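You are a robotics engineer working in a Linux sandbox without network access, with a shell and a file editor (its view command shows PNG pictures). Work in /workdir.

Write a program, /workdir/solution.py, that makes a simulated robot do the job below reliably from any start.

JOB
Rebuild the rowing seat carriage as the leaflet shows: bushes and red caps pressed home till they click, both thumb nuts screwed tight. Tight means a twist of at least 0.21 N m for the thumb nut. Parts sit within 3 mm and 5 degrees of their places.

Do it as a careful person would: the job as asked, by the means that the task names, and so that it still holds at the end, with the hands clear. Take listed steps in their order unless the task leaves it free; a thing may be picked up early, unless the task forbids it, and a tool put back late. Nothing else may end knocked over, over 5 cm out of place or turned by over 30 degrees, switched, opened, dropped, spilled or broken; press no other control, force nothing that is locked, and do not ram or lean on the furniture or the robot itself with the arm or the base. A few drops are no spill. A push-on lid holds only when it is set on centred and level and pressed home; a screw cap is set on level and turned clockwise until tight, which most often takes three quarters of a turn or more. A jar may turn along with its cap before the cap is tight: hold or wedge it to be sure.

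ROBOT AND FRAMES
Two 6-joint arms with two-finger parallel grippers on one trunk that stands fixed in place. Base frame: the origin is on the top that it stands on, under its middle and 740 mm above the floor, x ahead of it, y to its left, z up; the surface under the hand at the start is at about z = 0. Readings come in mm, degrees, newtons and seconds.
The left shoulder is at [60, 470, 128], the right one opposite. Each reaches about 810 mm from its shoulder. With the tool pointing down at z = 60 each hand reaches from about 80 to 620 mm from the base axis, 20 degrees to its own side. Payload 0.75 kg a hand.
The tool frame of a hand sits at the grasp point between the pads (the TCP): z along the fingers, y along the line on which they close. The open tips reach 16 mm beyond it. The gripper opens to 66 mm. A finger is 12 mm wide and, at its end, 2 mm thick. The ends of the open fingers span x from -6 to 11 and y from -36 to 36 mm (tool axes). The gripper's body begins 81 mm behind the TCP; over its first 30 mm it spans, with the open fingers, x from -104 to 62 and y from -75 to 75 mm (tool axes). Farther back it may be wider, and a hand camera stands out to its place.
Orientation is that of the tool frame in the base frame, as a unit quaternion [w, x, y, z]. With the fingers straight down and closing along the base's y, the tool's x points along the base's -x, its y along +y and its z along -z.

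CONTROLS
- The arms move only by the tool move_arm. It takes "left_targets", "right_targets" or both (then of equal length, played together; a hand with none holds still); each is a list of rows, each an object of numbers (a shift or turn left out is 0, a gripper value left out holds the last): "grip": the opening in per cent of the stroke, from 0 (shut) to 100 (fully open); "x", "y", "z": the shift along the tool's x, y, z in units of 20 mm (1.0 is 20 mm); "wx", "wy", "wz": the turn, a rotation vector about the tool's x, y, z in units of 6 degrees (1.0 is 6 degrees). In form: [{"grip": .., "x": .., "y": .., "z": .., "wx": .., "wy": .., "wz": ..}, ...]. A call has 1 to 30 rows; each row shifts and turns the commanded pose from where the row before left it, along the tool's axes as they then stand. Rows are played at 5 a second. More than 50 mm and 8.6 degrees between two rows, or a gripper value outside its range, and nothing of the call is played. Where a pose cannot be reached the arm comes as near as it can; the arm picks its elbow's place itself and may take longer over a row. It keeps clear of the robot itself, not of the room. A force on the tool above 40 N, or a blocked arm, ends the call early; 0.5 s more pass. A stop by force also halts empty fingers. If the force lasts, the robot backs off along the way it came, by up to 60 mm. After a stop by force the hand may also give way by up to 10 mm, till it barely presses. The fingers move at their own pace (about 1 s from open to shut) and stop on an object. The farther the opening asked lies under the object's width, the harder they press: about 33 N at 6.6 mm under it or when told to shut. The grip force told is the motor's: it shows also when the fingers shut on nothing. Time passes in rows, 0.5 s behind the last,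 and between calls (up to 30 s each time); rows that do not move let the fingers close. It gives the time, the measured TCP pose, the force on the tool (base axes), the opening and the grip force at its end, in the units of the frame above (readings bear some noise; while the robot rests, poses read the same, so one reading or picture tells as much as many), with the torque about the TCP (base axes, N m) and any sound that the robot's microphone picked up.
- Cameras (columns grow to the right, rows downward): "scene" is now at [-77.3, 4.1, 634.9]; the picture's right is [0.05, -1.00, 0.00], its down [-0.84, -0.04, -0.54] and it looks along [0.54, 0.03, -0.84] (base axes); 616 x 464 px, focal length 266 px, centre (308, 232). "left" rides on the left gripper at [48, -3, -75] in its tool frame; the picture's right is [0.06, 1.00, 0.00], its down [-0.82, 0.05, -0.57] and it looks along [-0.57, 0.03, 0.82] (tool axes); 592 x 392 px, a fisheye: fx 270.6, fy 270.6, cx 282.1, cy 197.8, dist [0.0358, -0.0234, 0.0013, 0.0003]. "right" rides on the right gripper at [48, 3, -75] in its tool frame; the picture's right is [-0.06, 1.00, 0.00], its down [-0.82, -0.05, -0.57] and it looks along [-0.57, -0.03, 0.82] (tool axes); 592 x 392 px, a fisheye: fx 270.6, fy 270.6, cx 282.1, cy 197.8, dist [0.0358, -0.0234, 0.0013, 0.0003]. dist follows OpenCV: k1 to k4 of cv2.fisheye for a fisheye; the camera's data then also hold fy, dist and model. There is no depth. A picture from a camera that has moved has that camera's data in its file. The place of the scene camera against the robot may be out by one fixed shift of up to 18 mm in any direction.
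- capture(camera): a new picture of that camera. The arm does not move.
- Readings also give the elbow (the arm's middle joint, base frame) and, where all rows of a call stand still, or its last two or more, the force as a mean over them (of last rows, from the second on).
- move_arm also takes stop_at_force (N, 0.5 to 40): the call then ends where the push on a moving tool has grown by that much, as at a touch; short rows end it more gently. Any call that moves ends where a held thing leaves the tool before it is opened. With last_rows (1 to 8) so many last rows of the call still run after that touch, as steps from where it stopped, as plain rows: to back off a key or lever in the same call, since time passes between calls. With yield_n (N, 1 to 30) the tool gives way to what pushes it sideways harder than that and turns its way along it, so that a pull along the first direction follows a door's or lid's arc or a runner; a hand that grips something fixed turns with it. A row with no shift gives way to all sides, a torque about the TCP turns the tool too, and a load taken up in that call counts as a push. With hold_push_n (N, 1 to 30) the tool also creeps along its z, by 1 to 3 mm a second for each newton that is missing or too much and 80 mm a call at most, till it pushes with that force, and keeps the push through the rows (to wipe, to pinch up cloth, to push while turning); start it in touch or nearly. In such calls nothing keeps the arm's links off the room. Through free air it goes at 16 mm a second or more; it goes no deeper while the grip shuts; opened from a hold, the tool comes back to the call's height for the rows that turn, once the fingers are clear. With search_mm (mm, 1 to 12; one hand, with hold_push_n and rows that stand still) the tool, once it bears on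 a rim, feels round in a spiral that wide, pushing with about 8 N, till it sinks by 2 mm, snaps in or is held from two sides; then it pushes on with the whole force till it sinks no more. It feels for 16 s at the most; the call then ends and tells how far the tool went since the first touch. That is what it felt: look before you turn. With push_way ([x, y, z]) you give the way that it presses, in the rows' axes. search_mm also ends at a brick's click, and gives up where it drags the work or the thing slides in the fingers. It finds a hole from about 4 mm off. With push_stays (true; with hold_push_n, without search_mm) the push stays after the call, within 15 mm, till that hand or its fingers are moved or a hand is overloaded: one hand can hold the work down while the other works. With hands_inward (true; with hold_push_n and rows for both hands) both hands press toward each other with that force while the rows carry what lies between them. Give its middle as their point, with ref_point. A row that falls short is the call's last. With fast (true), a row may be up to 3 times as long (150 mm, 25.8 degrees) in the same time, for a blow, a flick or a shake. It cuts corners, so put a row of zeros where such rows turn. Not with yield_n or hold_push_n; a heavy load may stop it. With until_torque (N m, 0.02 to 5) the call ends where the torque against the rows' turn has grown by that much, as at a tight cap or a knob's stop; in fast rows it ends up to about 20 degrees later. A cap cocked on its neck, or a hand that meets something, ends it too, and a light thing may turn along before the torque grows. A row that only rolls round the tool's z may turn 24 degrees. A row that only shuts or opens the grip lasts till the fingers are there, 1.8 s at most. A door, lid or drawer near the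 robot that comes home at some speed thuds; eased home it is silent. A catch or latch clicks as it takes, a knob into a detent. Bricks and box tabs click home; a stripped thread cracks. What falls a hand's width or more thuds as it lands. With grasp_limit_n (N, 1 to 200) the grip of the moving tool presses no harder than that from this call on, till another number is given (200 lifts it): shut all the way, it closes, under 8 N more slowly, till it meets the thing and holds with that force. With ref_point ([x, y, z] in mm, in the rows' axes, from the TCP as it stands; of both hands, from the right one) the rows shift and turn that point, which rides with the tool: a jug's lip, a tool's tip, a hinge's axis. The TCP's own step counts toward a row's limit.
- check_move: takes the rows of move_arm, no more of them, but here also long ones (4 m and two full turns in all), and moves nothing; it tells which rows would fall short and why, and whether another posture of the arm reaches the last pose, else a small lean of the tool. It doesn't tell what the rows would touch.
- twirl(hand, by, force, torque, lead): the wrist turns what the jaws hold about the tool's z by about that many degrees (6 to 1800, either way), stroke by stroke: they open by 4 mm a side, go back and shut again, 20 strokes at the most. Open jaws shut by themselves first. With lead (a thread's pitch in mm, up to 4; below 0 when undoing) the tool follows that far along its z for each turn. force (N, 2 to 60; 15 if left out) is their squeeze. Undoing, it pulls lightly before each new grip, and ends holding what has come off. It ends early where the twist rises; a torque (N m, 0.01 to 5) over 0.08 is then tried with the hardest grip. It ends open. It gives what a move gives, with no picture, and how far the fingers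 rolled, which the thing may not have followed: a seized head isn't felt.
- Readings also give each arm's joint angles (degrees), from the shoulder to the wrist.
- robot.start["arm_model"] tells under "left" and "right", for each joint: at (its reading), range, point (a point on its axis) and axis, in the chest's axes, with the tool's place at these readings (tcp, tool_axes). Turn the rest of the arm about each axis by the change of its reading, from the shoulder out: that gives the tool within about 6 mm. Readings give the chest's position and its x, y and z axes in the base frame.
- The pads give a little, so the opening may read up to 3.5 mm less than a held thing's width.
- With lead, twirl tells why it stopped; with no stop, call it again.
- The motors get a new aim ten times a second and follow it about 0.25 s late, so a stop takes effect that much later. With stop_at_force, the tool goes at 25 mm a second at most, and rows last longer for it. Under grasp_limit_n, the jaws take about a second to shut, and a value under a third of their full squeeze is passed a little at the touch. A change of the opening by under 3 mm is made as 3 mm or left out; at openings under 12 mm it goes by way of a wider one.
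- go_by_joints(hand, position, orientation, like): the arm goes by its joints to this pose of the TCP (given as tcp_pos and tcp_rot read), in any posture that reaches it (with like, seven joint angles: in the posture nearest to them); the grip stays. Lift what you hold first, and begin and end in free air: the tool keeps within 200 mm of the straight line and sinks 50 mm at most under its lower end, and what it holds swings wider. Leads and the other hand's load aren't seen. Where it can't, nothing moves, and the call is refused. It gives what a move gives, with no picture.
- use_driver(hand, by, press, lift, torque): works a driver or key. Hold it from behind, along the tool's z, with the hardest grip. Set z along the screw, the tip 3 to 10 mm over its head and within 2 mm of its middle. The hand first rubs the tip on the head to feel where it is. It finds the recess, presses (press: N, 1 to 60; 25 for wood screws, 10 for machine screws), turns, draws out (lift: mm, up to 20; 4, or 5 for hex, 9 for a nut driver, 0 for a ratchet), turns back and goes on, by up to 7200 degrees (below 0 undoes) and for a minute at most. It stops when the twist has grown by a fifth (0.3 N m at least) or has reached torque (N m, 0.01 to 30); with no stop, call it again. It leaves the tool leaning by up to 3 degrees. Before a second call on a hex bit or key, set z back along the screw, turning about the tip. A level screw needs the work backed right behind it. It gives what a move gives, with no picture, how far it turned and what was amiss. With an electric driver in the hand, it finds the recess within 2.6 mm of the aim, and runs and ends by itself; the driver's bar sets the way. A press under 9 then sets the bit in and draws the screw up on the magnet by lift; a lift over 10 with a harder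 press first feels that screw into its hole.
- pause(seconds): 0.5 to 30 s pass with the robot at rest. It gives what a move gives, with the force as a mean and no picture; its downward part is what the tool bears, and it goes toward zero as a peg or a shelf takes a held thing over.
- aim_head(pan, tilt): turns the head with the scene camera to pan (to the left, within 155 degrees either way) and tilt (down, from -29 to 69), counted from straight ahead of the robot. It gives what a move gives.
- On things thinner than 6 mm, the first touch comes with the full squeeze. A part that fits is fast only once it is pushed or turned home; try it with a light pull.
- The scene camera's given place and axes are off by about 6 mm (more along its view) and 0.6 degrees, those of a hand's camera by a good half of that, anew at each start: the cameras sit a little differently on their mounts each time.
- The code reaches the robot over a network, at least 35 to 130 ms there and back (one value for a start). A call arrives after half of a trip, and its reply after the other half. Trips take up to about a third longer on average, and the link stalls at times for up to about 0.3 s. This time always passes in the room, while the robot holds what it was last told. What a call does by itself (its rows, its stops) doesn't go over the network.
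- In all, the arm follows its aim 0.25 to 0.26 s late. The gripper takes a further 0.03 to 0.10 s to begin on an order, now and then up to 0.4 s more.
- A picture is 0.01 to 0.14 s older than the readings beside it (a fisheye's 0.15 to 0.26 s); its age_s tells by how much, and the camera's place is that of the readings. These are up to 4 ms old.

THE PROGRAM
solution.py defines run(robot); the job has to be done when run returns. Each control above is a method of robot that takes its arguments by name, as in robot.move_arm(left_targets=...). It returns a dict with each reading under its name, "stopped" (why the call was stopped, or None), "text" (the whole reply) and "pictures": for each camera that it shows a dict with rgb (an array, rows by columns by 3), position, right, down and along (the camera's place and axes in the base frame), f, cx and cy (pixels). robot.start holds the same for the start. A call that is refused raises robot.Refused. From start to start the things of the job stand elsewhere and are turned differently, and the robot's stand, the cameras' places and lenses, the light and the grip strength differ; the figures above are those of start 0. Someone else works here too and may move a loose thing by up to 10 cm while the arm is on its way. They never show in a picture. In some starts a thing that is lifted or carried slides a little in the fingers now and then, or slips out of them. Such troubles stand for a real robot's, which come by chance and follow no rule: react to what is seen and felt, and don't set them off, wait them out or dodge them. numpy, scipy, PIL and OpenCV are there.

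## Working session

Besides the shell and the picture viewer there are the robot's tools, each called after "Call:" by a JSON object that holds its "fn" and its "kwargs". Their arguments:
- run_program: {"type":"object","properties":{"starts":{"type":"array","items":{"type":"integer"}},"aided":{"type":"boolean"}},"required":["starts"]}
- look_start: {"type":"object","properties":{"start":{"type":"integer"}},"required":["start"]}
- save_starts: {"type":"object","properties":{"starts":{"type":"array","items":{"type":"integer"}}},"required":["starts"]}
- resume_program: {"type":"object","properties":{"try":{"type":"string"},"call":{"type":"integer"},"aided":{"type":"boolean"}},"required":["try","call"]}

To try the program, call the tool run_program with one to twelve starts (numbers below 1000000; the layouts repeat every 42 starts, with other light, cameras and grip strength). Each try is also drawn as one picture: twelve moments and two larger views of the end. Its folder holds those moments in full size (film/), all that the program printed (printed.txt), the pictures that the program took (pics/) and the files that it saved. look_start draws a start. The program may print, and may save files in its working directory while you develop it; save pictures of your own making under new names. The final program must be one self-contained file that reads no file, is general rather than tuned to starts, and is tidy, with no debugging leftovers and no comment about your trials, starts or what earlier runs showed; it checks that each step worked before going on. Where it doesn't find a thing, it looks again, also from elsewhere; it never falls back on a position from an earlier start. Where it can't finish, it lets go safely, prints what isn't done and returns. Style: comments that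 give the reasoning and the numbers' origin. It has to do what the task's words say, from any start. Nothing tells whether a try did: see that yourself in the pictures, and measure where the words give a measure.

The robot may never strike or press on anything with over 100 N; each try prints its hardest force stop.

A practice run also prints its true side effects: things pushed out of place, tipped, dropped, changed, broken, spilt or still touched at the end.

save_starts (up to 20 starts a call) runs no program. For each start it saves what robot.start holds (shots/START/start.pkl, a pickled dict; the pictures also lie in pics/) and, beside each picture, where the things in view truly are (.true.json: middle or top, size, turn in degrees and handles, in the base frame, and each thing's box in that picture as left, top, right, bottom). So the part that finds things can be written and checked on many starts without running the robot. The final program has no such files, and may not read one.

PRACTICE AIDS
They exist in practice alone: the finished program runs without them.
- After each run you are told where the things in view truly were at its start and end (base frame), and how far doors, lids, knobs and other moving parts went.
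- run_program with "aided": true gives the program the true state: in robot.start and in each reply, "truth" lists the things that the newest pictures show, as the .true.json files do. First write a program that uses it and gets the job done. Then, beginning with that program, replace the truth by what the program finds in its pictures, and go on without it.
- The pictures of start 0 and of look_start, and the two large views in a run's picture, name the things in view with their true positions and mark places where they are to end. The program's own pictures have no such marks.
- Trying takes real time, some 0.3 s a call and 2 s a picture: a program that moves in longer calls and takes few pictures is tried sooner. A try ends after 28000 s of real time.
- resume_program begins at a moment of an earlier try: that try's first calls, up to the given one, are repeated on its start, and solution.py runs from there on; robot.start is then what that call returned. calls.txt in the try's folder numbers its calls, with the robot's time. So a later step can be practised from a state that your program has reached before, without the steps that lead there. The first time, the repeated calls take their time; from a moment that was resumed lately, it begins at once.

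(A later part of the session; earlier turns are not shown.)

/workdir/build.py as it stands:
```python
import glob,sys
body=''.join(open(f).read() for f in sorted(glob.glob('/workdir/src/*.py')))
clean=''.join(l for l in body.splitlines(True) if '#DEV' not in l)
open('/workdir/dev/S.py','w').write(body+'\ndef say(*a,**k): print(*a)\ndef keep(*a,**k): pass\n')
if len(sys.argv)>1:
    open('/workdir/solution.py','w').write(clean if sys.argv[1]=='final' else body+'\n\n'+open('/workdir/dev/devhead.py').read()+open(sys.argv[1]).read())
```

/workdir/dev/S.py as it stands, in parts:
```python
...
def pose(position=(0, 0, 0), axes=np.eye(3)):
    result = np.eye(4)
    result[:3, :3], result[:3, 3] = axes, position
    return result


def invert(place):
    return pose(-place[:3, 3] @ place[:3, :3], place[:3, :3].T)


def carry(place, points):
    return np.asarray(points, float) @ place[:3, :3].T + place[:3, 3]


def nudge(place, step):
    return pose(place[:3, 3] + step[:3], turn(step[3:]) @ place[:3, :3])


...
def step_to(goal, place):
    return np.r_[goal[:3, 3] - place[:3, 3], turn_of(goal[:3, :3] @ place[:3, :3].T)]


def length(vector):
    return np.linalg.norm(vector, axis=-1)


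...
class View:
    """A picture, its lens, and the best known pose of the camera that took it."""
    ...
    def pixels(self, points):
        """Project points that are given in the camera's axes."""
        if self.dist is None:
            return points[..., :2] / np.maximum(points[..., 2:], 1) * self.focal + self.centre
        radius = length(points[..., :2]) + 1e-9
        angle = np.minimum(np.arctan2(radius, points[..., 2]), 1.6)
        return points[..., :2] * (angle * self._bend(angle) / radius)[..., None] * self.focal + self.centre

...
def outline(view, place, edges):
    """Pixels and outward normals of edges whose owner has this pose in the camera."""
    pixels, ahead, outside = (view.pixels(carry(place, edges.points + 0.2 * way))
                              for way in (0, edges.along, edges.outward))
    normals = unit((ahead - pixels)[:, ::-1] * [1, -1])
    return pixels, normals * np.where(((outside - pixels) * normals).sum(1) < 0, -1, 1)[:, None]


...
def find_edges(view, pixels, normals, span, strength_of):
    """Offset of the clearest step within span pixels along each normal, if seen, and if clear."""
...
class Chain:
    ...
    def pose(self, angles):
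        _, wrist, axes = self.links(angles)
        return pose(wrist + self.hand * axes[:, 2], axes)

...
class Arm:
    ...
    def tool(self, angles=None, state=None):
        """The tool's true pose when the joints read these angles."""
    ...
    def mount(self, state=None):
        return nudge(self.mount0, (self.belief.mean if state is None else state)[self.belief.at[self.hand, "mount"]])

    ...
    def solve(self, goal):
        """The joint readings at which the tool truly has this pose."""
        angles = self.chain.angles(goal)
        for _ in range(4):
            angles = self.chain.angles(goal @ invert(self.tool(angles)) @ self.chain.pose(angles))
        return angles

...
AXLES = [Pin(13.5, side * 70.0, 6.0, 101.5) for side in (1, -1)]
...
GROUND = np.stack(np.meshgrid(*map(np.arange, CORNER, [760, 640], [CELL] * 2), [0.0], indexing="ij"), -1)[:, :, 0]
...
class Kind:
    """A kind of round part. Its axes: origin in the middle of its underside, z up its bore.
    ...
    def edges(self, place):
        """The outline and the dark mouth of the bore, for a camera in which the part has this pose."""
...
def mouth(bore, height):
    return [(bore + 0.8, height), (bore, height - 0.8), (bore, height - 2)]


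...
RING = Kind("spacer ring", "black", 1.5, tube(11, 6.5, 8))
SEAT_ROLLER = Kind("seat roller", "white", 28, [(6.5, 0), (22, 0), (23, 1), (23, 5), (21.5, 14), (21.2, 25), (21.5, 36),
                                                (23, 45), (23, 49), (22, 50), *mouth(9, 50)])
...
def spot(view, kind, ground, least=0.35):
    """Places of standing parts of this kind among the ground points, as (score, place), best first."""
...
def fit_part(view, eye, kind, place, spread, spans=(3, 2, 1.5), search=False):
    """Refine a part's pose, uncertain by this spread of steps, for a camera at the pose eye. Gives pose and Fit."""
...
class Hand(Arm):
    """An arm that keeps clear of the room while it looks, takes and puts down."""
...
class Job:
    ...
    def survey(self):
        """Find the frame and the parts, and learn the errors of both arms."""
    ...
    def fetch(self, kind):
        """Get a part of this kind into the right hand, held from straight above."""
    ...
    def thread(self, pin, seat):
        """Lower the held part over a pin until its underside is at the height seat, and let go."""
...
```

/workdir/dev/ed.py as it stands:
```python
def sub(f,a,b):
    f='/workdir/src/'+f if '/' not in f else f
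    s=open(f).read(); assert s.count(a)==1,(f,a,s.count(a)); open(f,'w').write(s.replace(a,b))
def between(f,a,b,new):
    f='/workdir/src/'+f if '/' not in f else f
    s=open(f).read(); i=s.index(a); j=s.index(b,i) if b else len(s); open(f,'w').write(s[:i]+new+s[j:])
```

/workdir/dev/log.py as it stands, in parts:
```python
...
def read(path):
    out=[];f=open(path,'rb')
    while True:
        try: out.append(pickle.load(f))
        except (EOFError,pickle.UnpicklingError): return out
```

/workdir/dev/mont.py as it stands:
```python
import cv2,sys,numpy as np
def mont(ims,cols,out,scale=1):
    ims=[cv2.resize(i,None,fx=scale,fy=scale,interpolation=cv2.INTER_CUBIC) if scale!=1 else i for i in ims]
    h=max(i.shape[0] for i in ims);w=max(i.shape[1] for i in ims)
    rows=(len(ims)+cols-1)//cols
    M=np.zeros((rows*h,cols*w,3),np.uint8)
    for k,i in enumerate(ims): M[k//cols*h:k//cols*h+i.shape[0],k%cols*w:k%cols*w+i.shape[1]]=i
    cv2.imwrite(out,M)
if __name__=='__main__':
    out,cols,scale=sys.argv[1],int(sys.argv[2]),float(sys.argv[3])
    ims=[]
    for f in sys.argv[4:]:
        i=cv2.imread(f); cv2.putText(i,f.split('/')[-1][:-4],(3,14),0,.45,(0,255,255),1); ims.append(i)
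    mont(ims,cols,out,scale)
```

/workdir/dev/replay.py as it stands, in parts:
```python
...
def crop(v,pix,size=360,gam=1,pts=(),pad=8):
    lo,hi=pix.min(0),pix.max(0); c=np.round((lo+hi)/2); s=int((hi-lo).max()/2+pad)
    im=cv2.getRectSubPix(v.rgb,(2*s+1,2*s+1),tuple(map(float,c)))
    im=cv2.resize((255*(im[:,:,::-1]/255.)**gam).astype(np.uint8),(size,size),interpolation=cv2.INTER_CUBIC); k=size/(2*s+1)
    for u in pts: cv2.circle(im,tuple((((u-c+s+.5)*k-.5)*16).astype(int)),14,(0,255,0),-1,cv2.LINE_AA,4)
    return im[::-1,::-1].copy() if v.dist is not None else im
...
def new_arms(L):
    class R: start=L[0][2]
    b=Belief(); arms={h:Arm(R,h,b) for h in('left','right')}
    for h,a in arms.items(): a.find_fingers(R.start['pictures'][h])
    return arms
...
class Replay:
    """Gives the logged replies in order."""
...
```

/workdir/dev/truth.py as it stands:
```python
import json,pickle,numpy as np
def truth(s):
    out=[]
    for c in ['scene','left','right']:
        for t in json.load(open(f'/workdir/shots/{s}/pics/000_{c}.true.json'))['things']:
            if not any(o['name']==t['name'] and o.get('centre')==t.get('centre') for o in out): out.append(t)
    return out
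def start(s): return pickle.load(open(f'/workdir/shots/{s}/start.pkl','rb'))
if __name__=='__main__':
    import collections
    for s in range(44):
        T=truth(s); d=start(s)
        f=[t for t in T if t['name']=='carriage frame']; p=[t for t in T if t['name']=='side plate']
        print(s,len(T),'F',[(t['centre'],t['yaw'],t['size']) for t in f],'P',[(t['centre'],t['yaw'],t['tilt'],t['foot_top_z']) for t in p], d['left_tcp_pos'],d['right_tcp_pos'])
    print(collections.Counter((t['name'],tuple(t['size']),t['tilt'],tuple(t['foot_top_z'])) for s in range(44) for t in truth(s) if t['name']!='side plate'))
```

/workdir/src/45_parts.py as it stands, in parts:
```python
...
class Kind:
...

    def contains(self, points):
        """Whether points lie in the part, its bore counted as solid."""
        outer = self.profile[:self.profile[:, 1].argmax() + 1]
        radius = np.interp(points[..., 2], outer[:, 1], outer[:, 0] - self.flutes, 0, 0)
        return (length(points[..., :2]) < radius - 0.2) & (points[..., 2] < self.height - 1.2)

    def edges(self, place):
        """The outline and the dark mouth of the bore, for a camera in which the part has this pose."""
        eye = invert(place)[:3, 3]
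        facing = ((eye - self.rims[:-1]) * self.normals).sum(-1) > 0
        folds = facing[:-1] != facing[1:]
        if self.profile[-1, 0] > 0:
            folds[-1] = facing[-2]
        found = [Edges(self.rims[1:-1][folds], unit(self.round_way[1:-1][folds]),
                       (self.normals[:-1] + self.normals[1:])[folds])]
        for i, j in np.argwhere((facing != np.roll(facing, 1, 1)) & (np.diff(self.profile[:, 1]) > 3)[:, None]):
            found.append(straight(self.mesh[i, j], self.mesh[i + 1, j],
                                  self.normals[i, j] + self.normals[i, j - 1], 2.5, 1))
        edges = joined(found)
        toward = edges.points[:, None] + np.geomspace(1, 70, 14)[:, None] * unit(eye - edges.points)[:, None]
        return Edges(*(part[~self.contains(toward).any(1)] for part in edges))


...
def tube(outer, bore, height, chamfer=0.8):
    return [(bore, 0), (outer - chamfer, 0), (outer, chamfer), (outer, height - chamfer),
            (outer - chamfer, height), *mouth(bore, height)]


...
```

View /workdir/tmp/a.png

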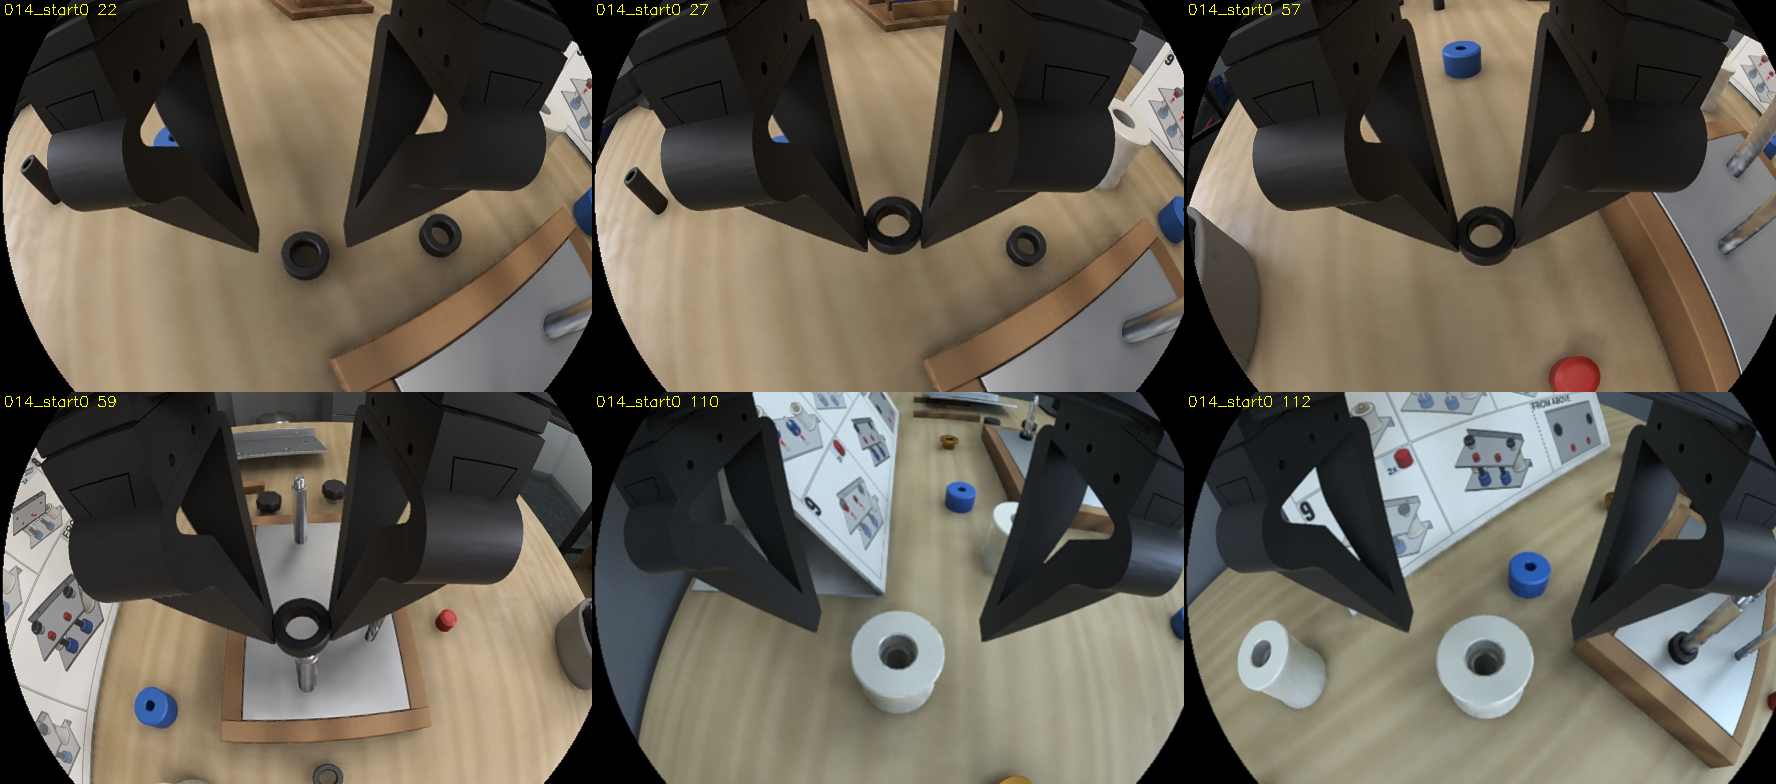

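```bash
cd /workdir && cat > dev/t22.py <<'E'
from replay import *
from mont import mont
ims=[]
L=read('runs/014_start0/log.pkl')
for n in (27,29,42,57,59,78,93,95):
    v=View(L[n][2]['pictures']['right']); ims.append(crop(v,np.array([[262,130],[328,196.]]),400,.5,pad=0))
L=read('runs/014_start2/log.pkl')
print(open('runs/014_start2/notes.txt').read().split('candidate seat')[-1].replace('stopped in','si')[:1500])
for n in [i for i,x in enumerate(L) if x[0]=='capture'][-4:]:
    v=View(L[n][2]['pictures']['right']); ims.append(crop(v,np.array([[210,70],[380,240.]]),400,1.5,pad=0))
mont(ims,4,'tmp/a.png')
E
python3 dev/t22.py | cut -c1-150 | grep -v '^chest\|^head\|^si'
```

```text
 roller 1.64 right [382.5   4.8  25. ] 0.61 tilt 0.00
[80 p23 t192]    near 0.82 127 [ 6.9  1.6  8.7 -0.1  0.2 -0. ]
[81 p23 t194]    settle [-0.2 -1.2 -0.5 -0.   0.1  0. ]
[82 p23 t196]    reach [ 0.3 -0.1  0.9 -0.3  0.   0. ] [3.7, 5.2, 0.0] None None
[83 p23 t198]    grip 46.20 33.00 [4.3, 5.8, 0.4]
[85 p24 t199]    load seat roller 0.65 117 [ 3.5  0.2 44.5] [  0.3  -0.2 -57.3] 46.20
[87 p25 t202]    load seat roller 0.37 121 [10.7 -0.2 39.6] [ -4.9  -0.2 -57.1] 46.20
[87 p25 t202]    frame right 1.00 69 [ 0.9  0.4  0.3 -0.  -0.1 -0.1]
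[88 p25 t204]    settle [ 0.5  0.8  4.  -0.  -0.  -0.4]
[89 p25 t206]    reach [  0.6   1.1 -61.7  -0.3   0.2   0.1] [-0.9, -3.6, -1.9] si row 3 (right hand): the force on the tool changed by as much as was
[90 p25 t227]    search None 59.8]
right_elbow: [153.9, -279.1, 348.0]
right joints allow a turn about the tool's z of: [330.0, -10.0]
the right tool went since the first touch: [0.0, 1.4, -0.4]
[91 p25 t228]    reach [-1.6 -1.2 -6.6 -1.3  0.5 -0.2] [2.5, 2.1, 5.5] None None
[92 p25 t245]    search None .6]
right_elbow: [153.8, -283.2, 351.2]
right joints allow a turn about the tool's z of: [330.0, -10.0]
the right tool went since the first touch: [-0.4, -1.4, -0.2]
```

View /workdir/tmp/a.png

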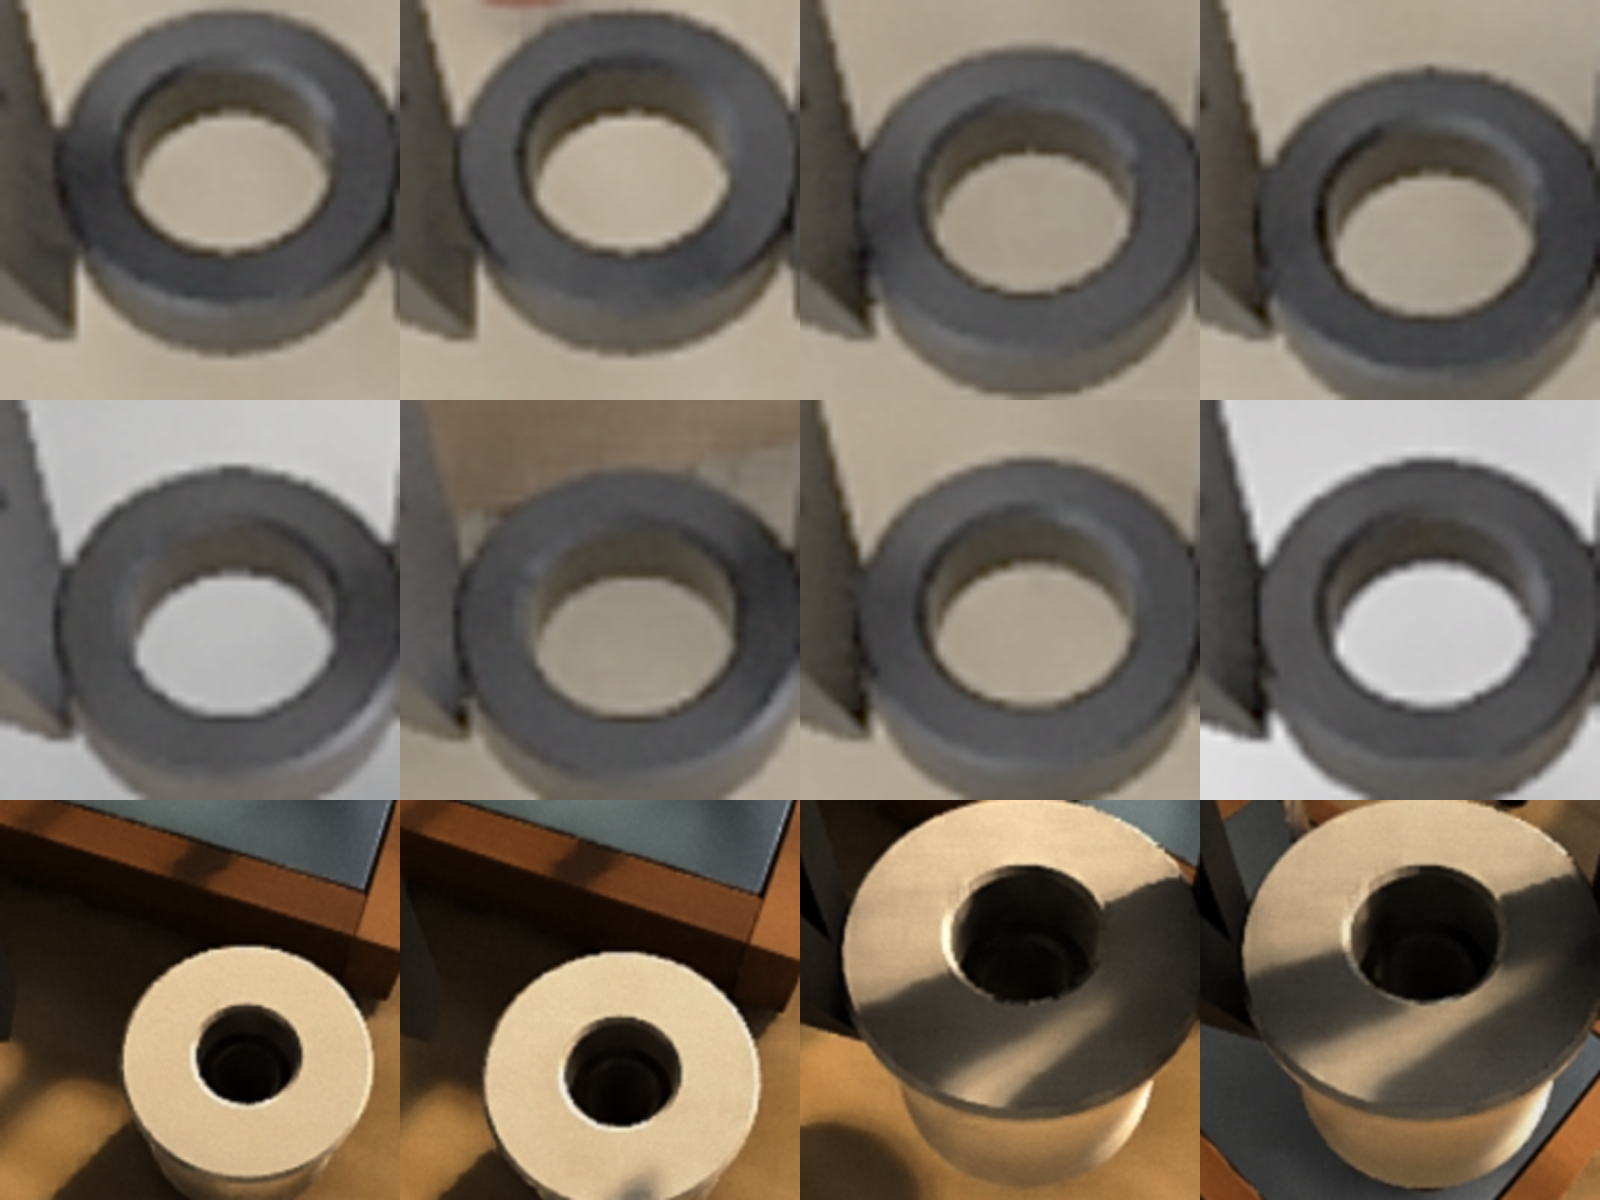

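```bash
cd /workdir && python3 dev/truth.py | tail -1 | cut -c1-900; cat > dev/t23.py <<'E'
from replay import *
import S
from mont import mont
kept=[]
S.say=lambda *a:None
old=S.Hand.look
def look(s):
    v=old(s); kept.append((R.n,v,s.tool(),s.mount())); return v
S.Hand.look=look
ims=[]
import pickle
out={}
for run in('014_start0','014_start2'):
    R=Replay(run); job=Job(R); kept=[]
    try:
        job.survey()
        for kind,pins,seat in((RING,AXLES,28),(SEAT_ROLLER,AXLES[:1],36)):
            for pin in pins: job.fetch(kind); job.thread(pin,seat)
    except (End,Trouble) as e: print(run,repr(e),R.n)
    out[run]={n:(v,t,m) for n,v,t,m in kept}
pickle.dump(out,open('tmp/v014.pkl','wb'))
print({r:list(o) for r,o in out.items()})
E
time python3 dev/t23.py
```

```text
Counter({('seat roller', (46.0, 46.0, 50.0), 0, (0.0, 50.0)): 88, ('guide roller', (31.0, 31.0, 22.0), 0, (0.0, 22.0)): 88, ('spacer sleeve', (16.0, 16.0, 40.0), 0, (0.0, 40.0)): 88, ('bronze bush', (28.0, 28.0, 16.0), 0, (0.0, 16.0)): 88, ('thumb nut', (30.0, 30.0, 25.0), 0, (0.0, 25.0)): 88, ('push cap', (18.0, 18.0, 16.0), 0, (0.0, 16.0)): 88, ('spacer ring', (22.0, 22.0, 8.0), 0, (0.0, 8.0)): 87, ('carriage frame', (190.0, 118.0, 98.0), 0, (6.0, 105.0)): 40, ('blue plate', (82.0, 82.0, 10.0), 90, (12.0, 95.0)): 4, ('yellow plate', (93.0, 93.0, 11.0), 90, (12.0, 105.0)): 1})
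014_start0 Trouble('could not get a clear look at a seat roller') 118
014_start2 Trouble('the seat roller does not go over the pin') 94
{'014_start0': [6, 8, 10, 13, 15, 17, 20, 22, 27, 29, 35, 37, 42, 44, 50, 52, 57, 59, 68, 71, 73, 78, 80, 86, 88, 93, 95, 106, 110, 112, 114, 116, 118], '014_start2': [6, 8, 10, 13, 15, 17, 20, 22, 28, 30, 37, 41, 43, 48, 50, 56, 58, 63, 65, 75, 78, 80, 85, 87]}
real	1m13.715s
user	1m12.903s
sys	0m2.229s
```

```bash
cd /workdir && cat > dev/t24.py <<'E'
from replay import *
import pickle
from mont import mont
V=pickle.load(open('tmp/v014.pkl','rb'))
ims=[]
def raw(run,n):
    v=V[run][n][0]; return v
top=Kind('t','white',0,[(6.5,49),(22.5,49.01),(23,49.5),(22.5,50),*mouth(9,50)])
for run,n,p in(('014_start0',110,[515,195]),('014_start0',112,[419,84]),('014_start0',112,[515,195]),('014_start0',114,[515,195]),('014_start0',116,[419,84]),('014_start2',78,[385,5]),('014_start2',80,[385,5]),('014_start0',27,[420,86])):
    v=raw(run,n)
    g=GROUND[length(GROUND-[*p,0])<30]; f=spot(v,SEAT_ROLLER,g,.1); pl=pose(f[0][1]) if f else pose([*p,0])
    q,fit=fit_part(v,v.pose,SEAT_ROLLER,pl,[4,4,.3,.2,.2,0],search=True)
    c=invert(v.pose)@q; px=v.pixels(carry(c,SEAT_ROLLER.edges(c).points))
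    print(n,f and round(f[0][0],2),fit.share,q[:3,3],v.pose[:3,3]); ims.append(crop(v,px,450,1,px))
mont(ims,4,'tmp/a.png')
E
python3 dev/t24.py
```

```text
110 0.52 0.39552238805970147 [512.12 192.38   0.07] [509.19 245.27 180.64]
112 0.48 0.42962962962962964 [419.01  84.65   0.04] [382.26 114.16 177.99]
112 0.54 0.4507042253521127 [513.51 193.68   0.06] [382.26 114.16 177.99]
114 0.46 0.39097744360902253 [512.83 194.14   0.03] [468.86 193.59 179.68]
116 0.48 0.37777777777777777 [418.05  84.06   0.04] [381.67 114.64 170.71]
78 0.61 0.3458646616541353 [385.89   7.29  -0.04] [428.83  18.17 165.86]
80 0.63 0.3125 [385.53   6.84  -0.03] [421.13  21.8  156.63]
27 [] 0.75 [421.17  83.65   0.03] [234.66  31.41 134.05]
```

View /workdir/tmp/a.png

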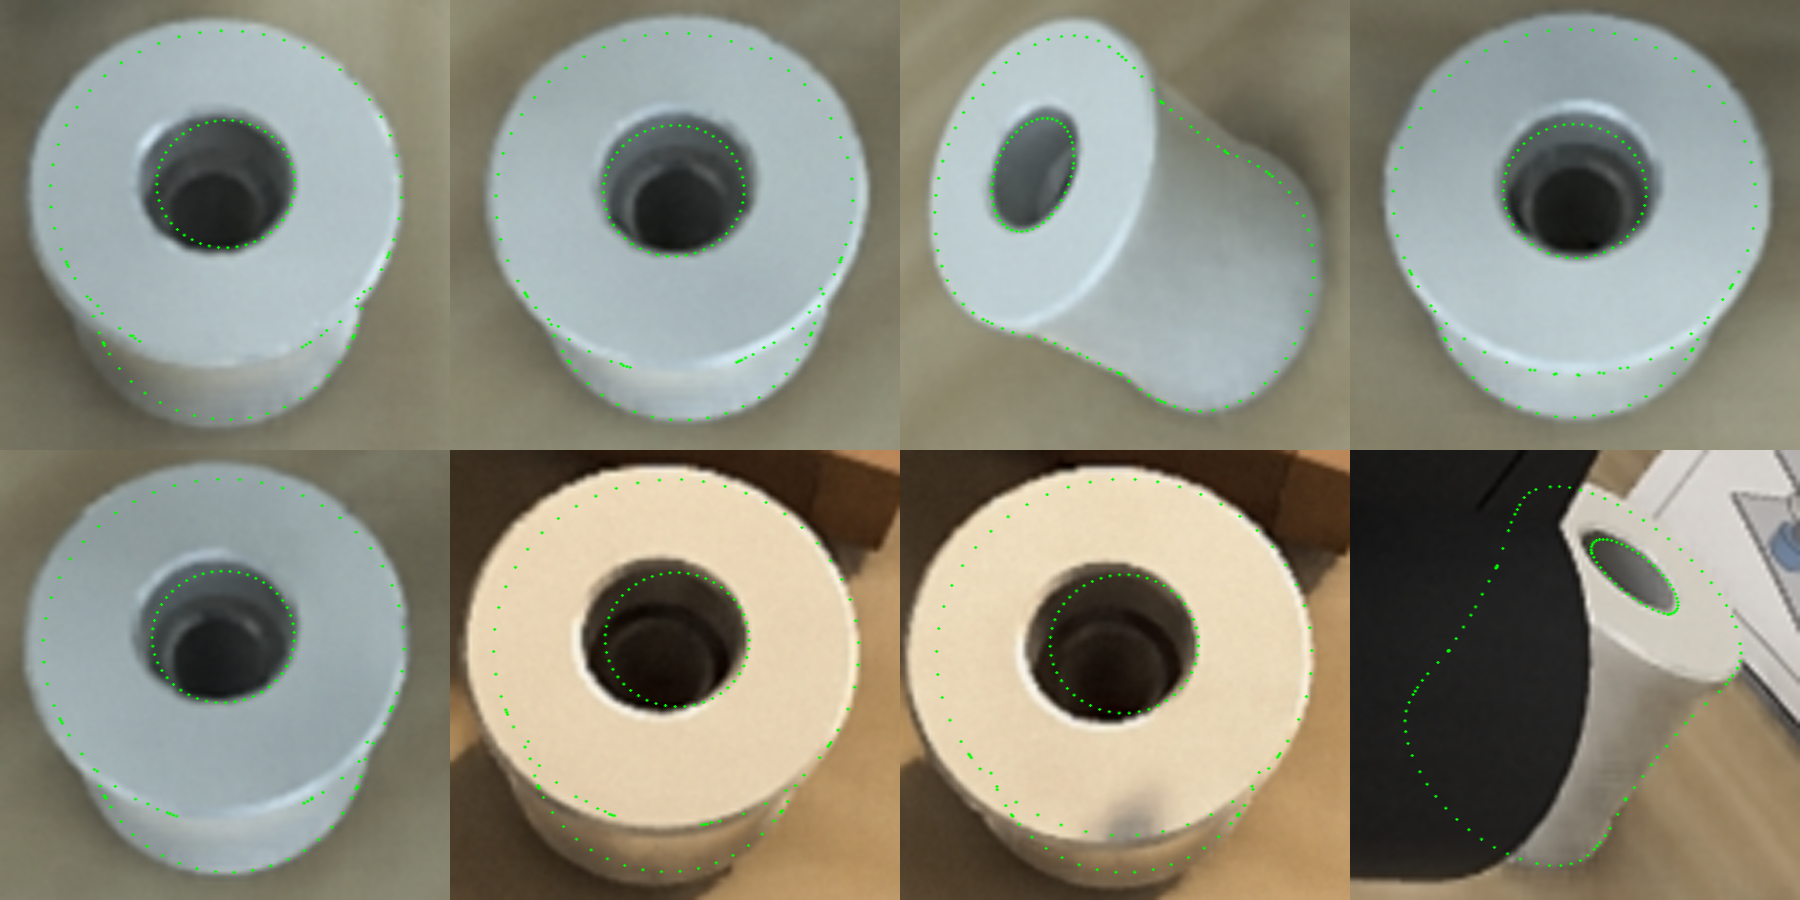

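```bash
cd /workdir && python3 - <<'E'
import sys; sys.path.insert(0,'dev')
from ed import *
between('45_parts.py','    def contains(','    def edges(','''    def contains(self, points):
        """Whether points lie well within the part's material."""
        outer = self.profile[self.profile[:, 1].argmin():self.profile[:, 1].argmax() + 1]
        radius = np.interp(points[..., 2], outer[:, 1], outer[:, 0] - self.flutes, 0, 0)
        off_axis = length(points[..., :2])
        return (off_axis < radius - 0.2) & (off_axis > self.profile[-1, 0] + 0.3) & (points[..., 2] < self.height - 0.9)

''')
sub('45_parts.py','''    return [(bore, 0), (outer - chamfer, 0), (outer, chamfer), (outer, height - chamfer),
            (outer - chamfer, height), *mouth(bore, height)]''','''    return [(bore, 2), (bore, 0.8), (bore + 0.8, 0), (outer - chamfer, 0), (outer, chamfer), (outer, height - chamfer),
            (outer - chamfer, height), *mouth(bore, height)]''')
E
python3 build.py; cat > dev/shape.py <<'E'
from replay import *
from mont import mont
def calibrate(make,p0,psd,items,rounds=(6,4,3,2,2,1.5),zsd=1.0,draw=8):
    """items: (view, eye, place, spread). Joint Gauss-Newton on shape parameters and poses."""
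    p=np.array(p0,float); places=[it[2] for it in items]; P=len(p)
    for span in rounds:
        k=make(p); H=np.zeros((P+6*len(items),)*2); g=np.zeros(len(H)); H[:P,:P]=np.diag(1/np.square(psd)); g[:P]=(p0-p)/np.square(psd)
        ks=[make(p+.02*d) for d in np.eye(P)]; shares=[]
        for i,(v,eye,pl0,sd) in enumerate(items):
            c=invert(eye)@places[i]; e=k.edges(c); px,nm=outline(v,c,e); off,seen,clear=find_edges(v,px,nm,span,any_change)
            allp=np.vstack([k.rims.reshape(-1,3),k.mesh.reshape(-1,3)]); idx=length(e.points[:,None]-allp).argmin(1)
            J=[((v.pixels(carry(c,e.points+(np.vstack([kk.rims.reshape(-1,3),kk.mesh.reshape(-1,3)])-allp)[idx]))-px)*nm).sum(1)/.02 for kk in ks]
            Jp=[((v.pixels(carry(invert(eye)@nudge(places[i],d),e.points))-px)*nm).sum(1)/.02 for d in .02*np.eye(6)]
            A=np.zeros((len(px),len(H))); A[:,:P]=np.array(J).T; s=slice(P+6*i,P+6*i+6); A[:,s]=np.array(Jp).T
            w=clear/(1+(off/(.5*span))**2)**2*.3/.3**2; H+=A.T@(A*w[:,None]); g+=A.T@(w*off)
            pr=1/(np.square(sd)+1e-6); H[s,s]+=np.diag(pr); g[s]+=pr*step_to(pl0,places[i]); shares.append((clear&(abs(off)<.8)).sum()/max(seen.sum(),1))
        d=np.linalg.solve(H,g); p+=d[:P]; places=[nudge(pl,d[P+6*i:P+6*i+6]) for i,pl in enumerate(places)]
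    print('params',p,'sd',np.sqrt(np.diag(np.linalg.inv(H))[:P]),'shares',np.array(shares),'dz',np.array([a[2,3]-it[2][2,3] for a,it in zip(places,items)]))
    k=make(p); ims=[]
    for (v,eye,_,_),pl in list(zip(items,places))[:draw]:
        c=invert(eye)@pl; px=v.pixels(carry(c,k.edges(c).points)); ims.append(crop(v,px,360,.7,px))
    return ims
E
cat > dev/t25.py <<'E'
from shape import *
import pickle
V=pickle.load(open('tmp/v014.pkl','rb'))
def make(p):
    R,w,m,H,a,b=p
    return Kind('t','white',0,[(6.5,0),(R-.8,0),(R,.8),(R,a),(b,14),(w,25),(b,36),(R,H-a),(R,H-.8),(R-.8,H),*mouth(m,H)])
k=make([24.5,22,9.7,50,4,22.5]); items=[]
for run,n,p in(('014_start0',110,[515,195]),('014_start0',112,[419,84]),('014_start0',112,[515,195]),('014_start0',114,[515,195]),('014_start0',116,[419,84]),('014_start2',78,[385,5]),('014_start2',80,[385,5]),('014_start0',27,[420,86]),('014_start0',116,[515,195]),('014_start0',114,[419,84])):
    v=V[run][n][0]; g=GROUND[length(GROUND-[*p,0])<30]; f=spot(v,k,g,.1); pl=pose(f[0][1]) if f else pose([421,83.6,0]); print(f and round(f[0][0],2),end=' ')
    items.append((v,v.pose,pl,np.array([3,3,1,.2,.2,0])))
ims=calibrate(make,np.array([24.5,22,9.7,50,4,22.5]),np.array([2,2,2,2,2,2]),items,draw=10)
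mont(ims,5,'tmp/a.png')
E
python3 dev/t25.py
```

```text
0.77 0.86 0.82 0.85 0.88 0.57 0.59 [] 0.84 [] params [24.76 23.12  9.86 49.34  0.72 22.8 ] sd [0.06 0.08 0.03 0.17 0.07 0.07] shares [0.81 0.89 0.95 0.91 0.86 0.57 0.59 0.71 0.98 0.71] dz [-0.45 -0.35  0.69 -1.01 -0.72  0.27  1.03  0.66  0.31  0.34]
```

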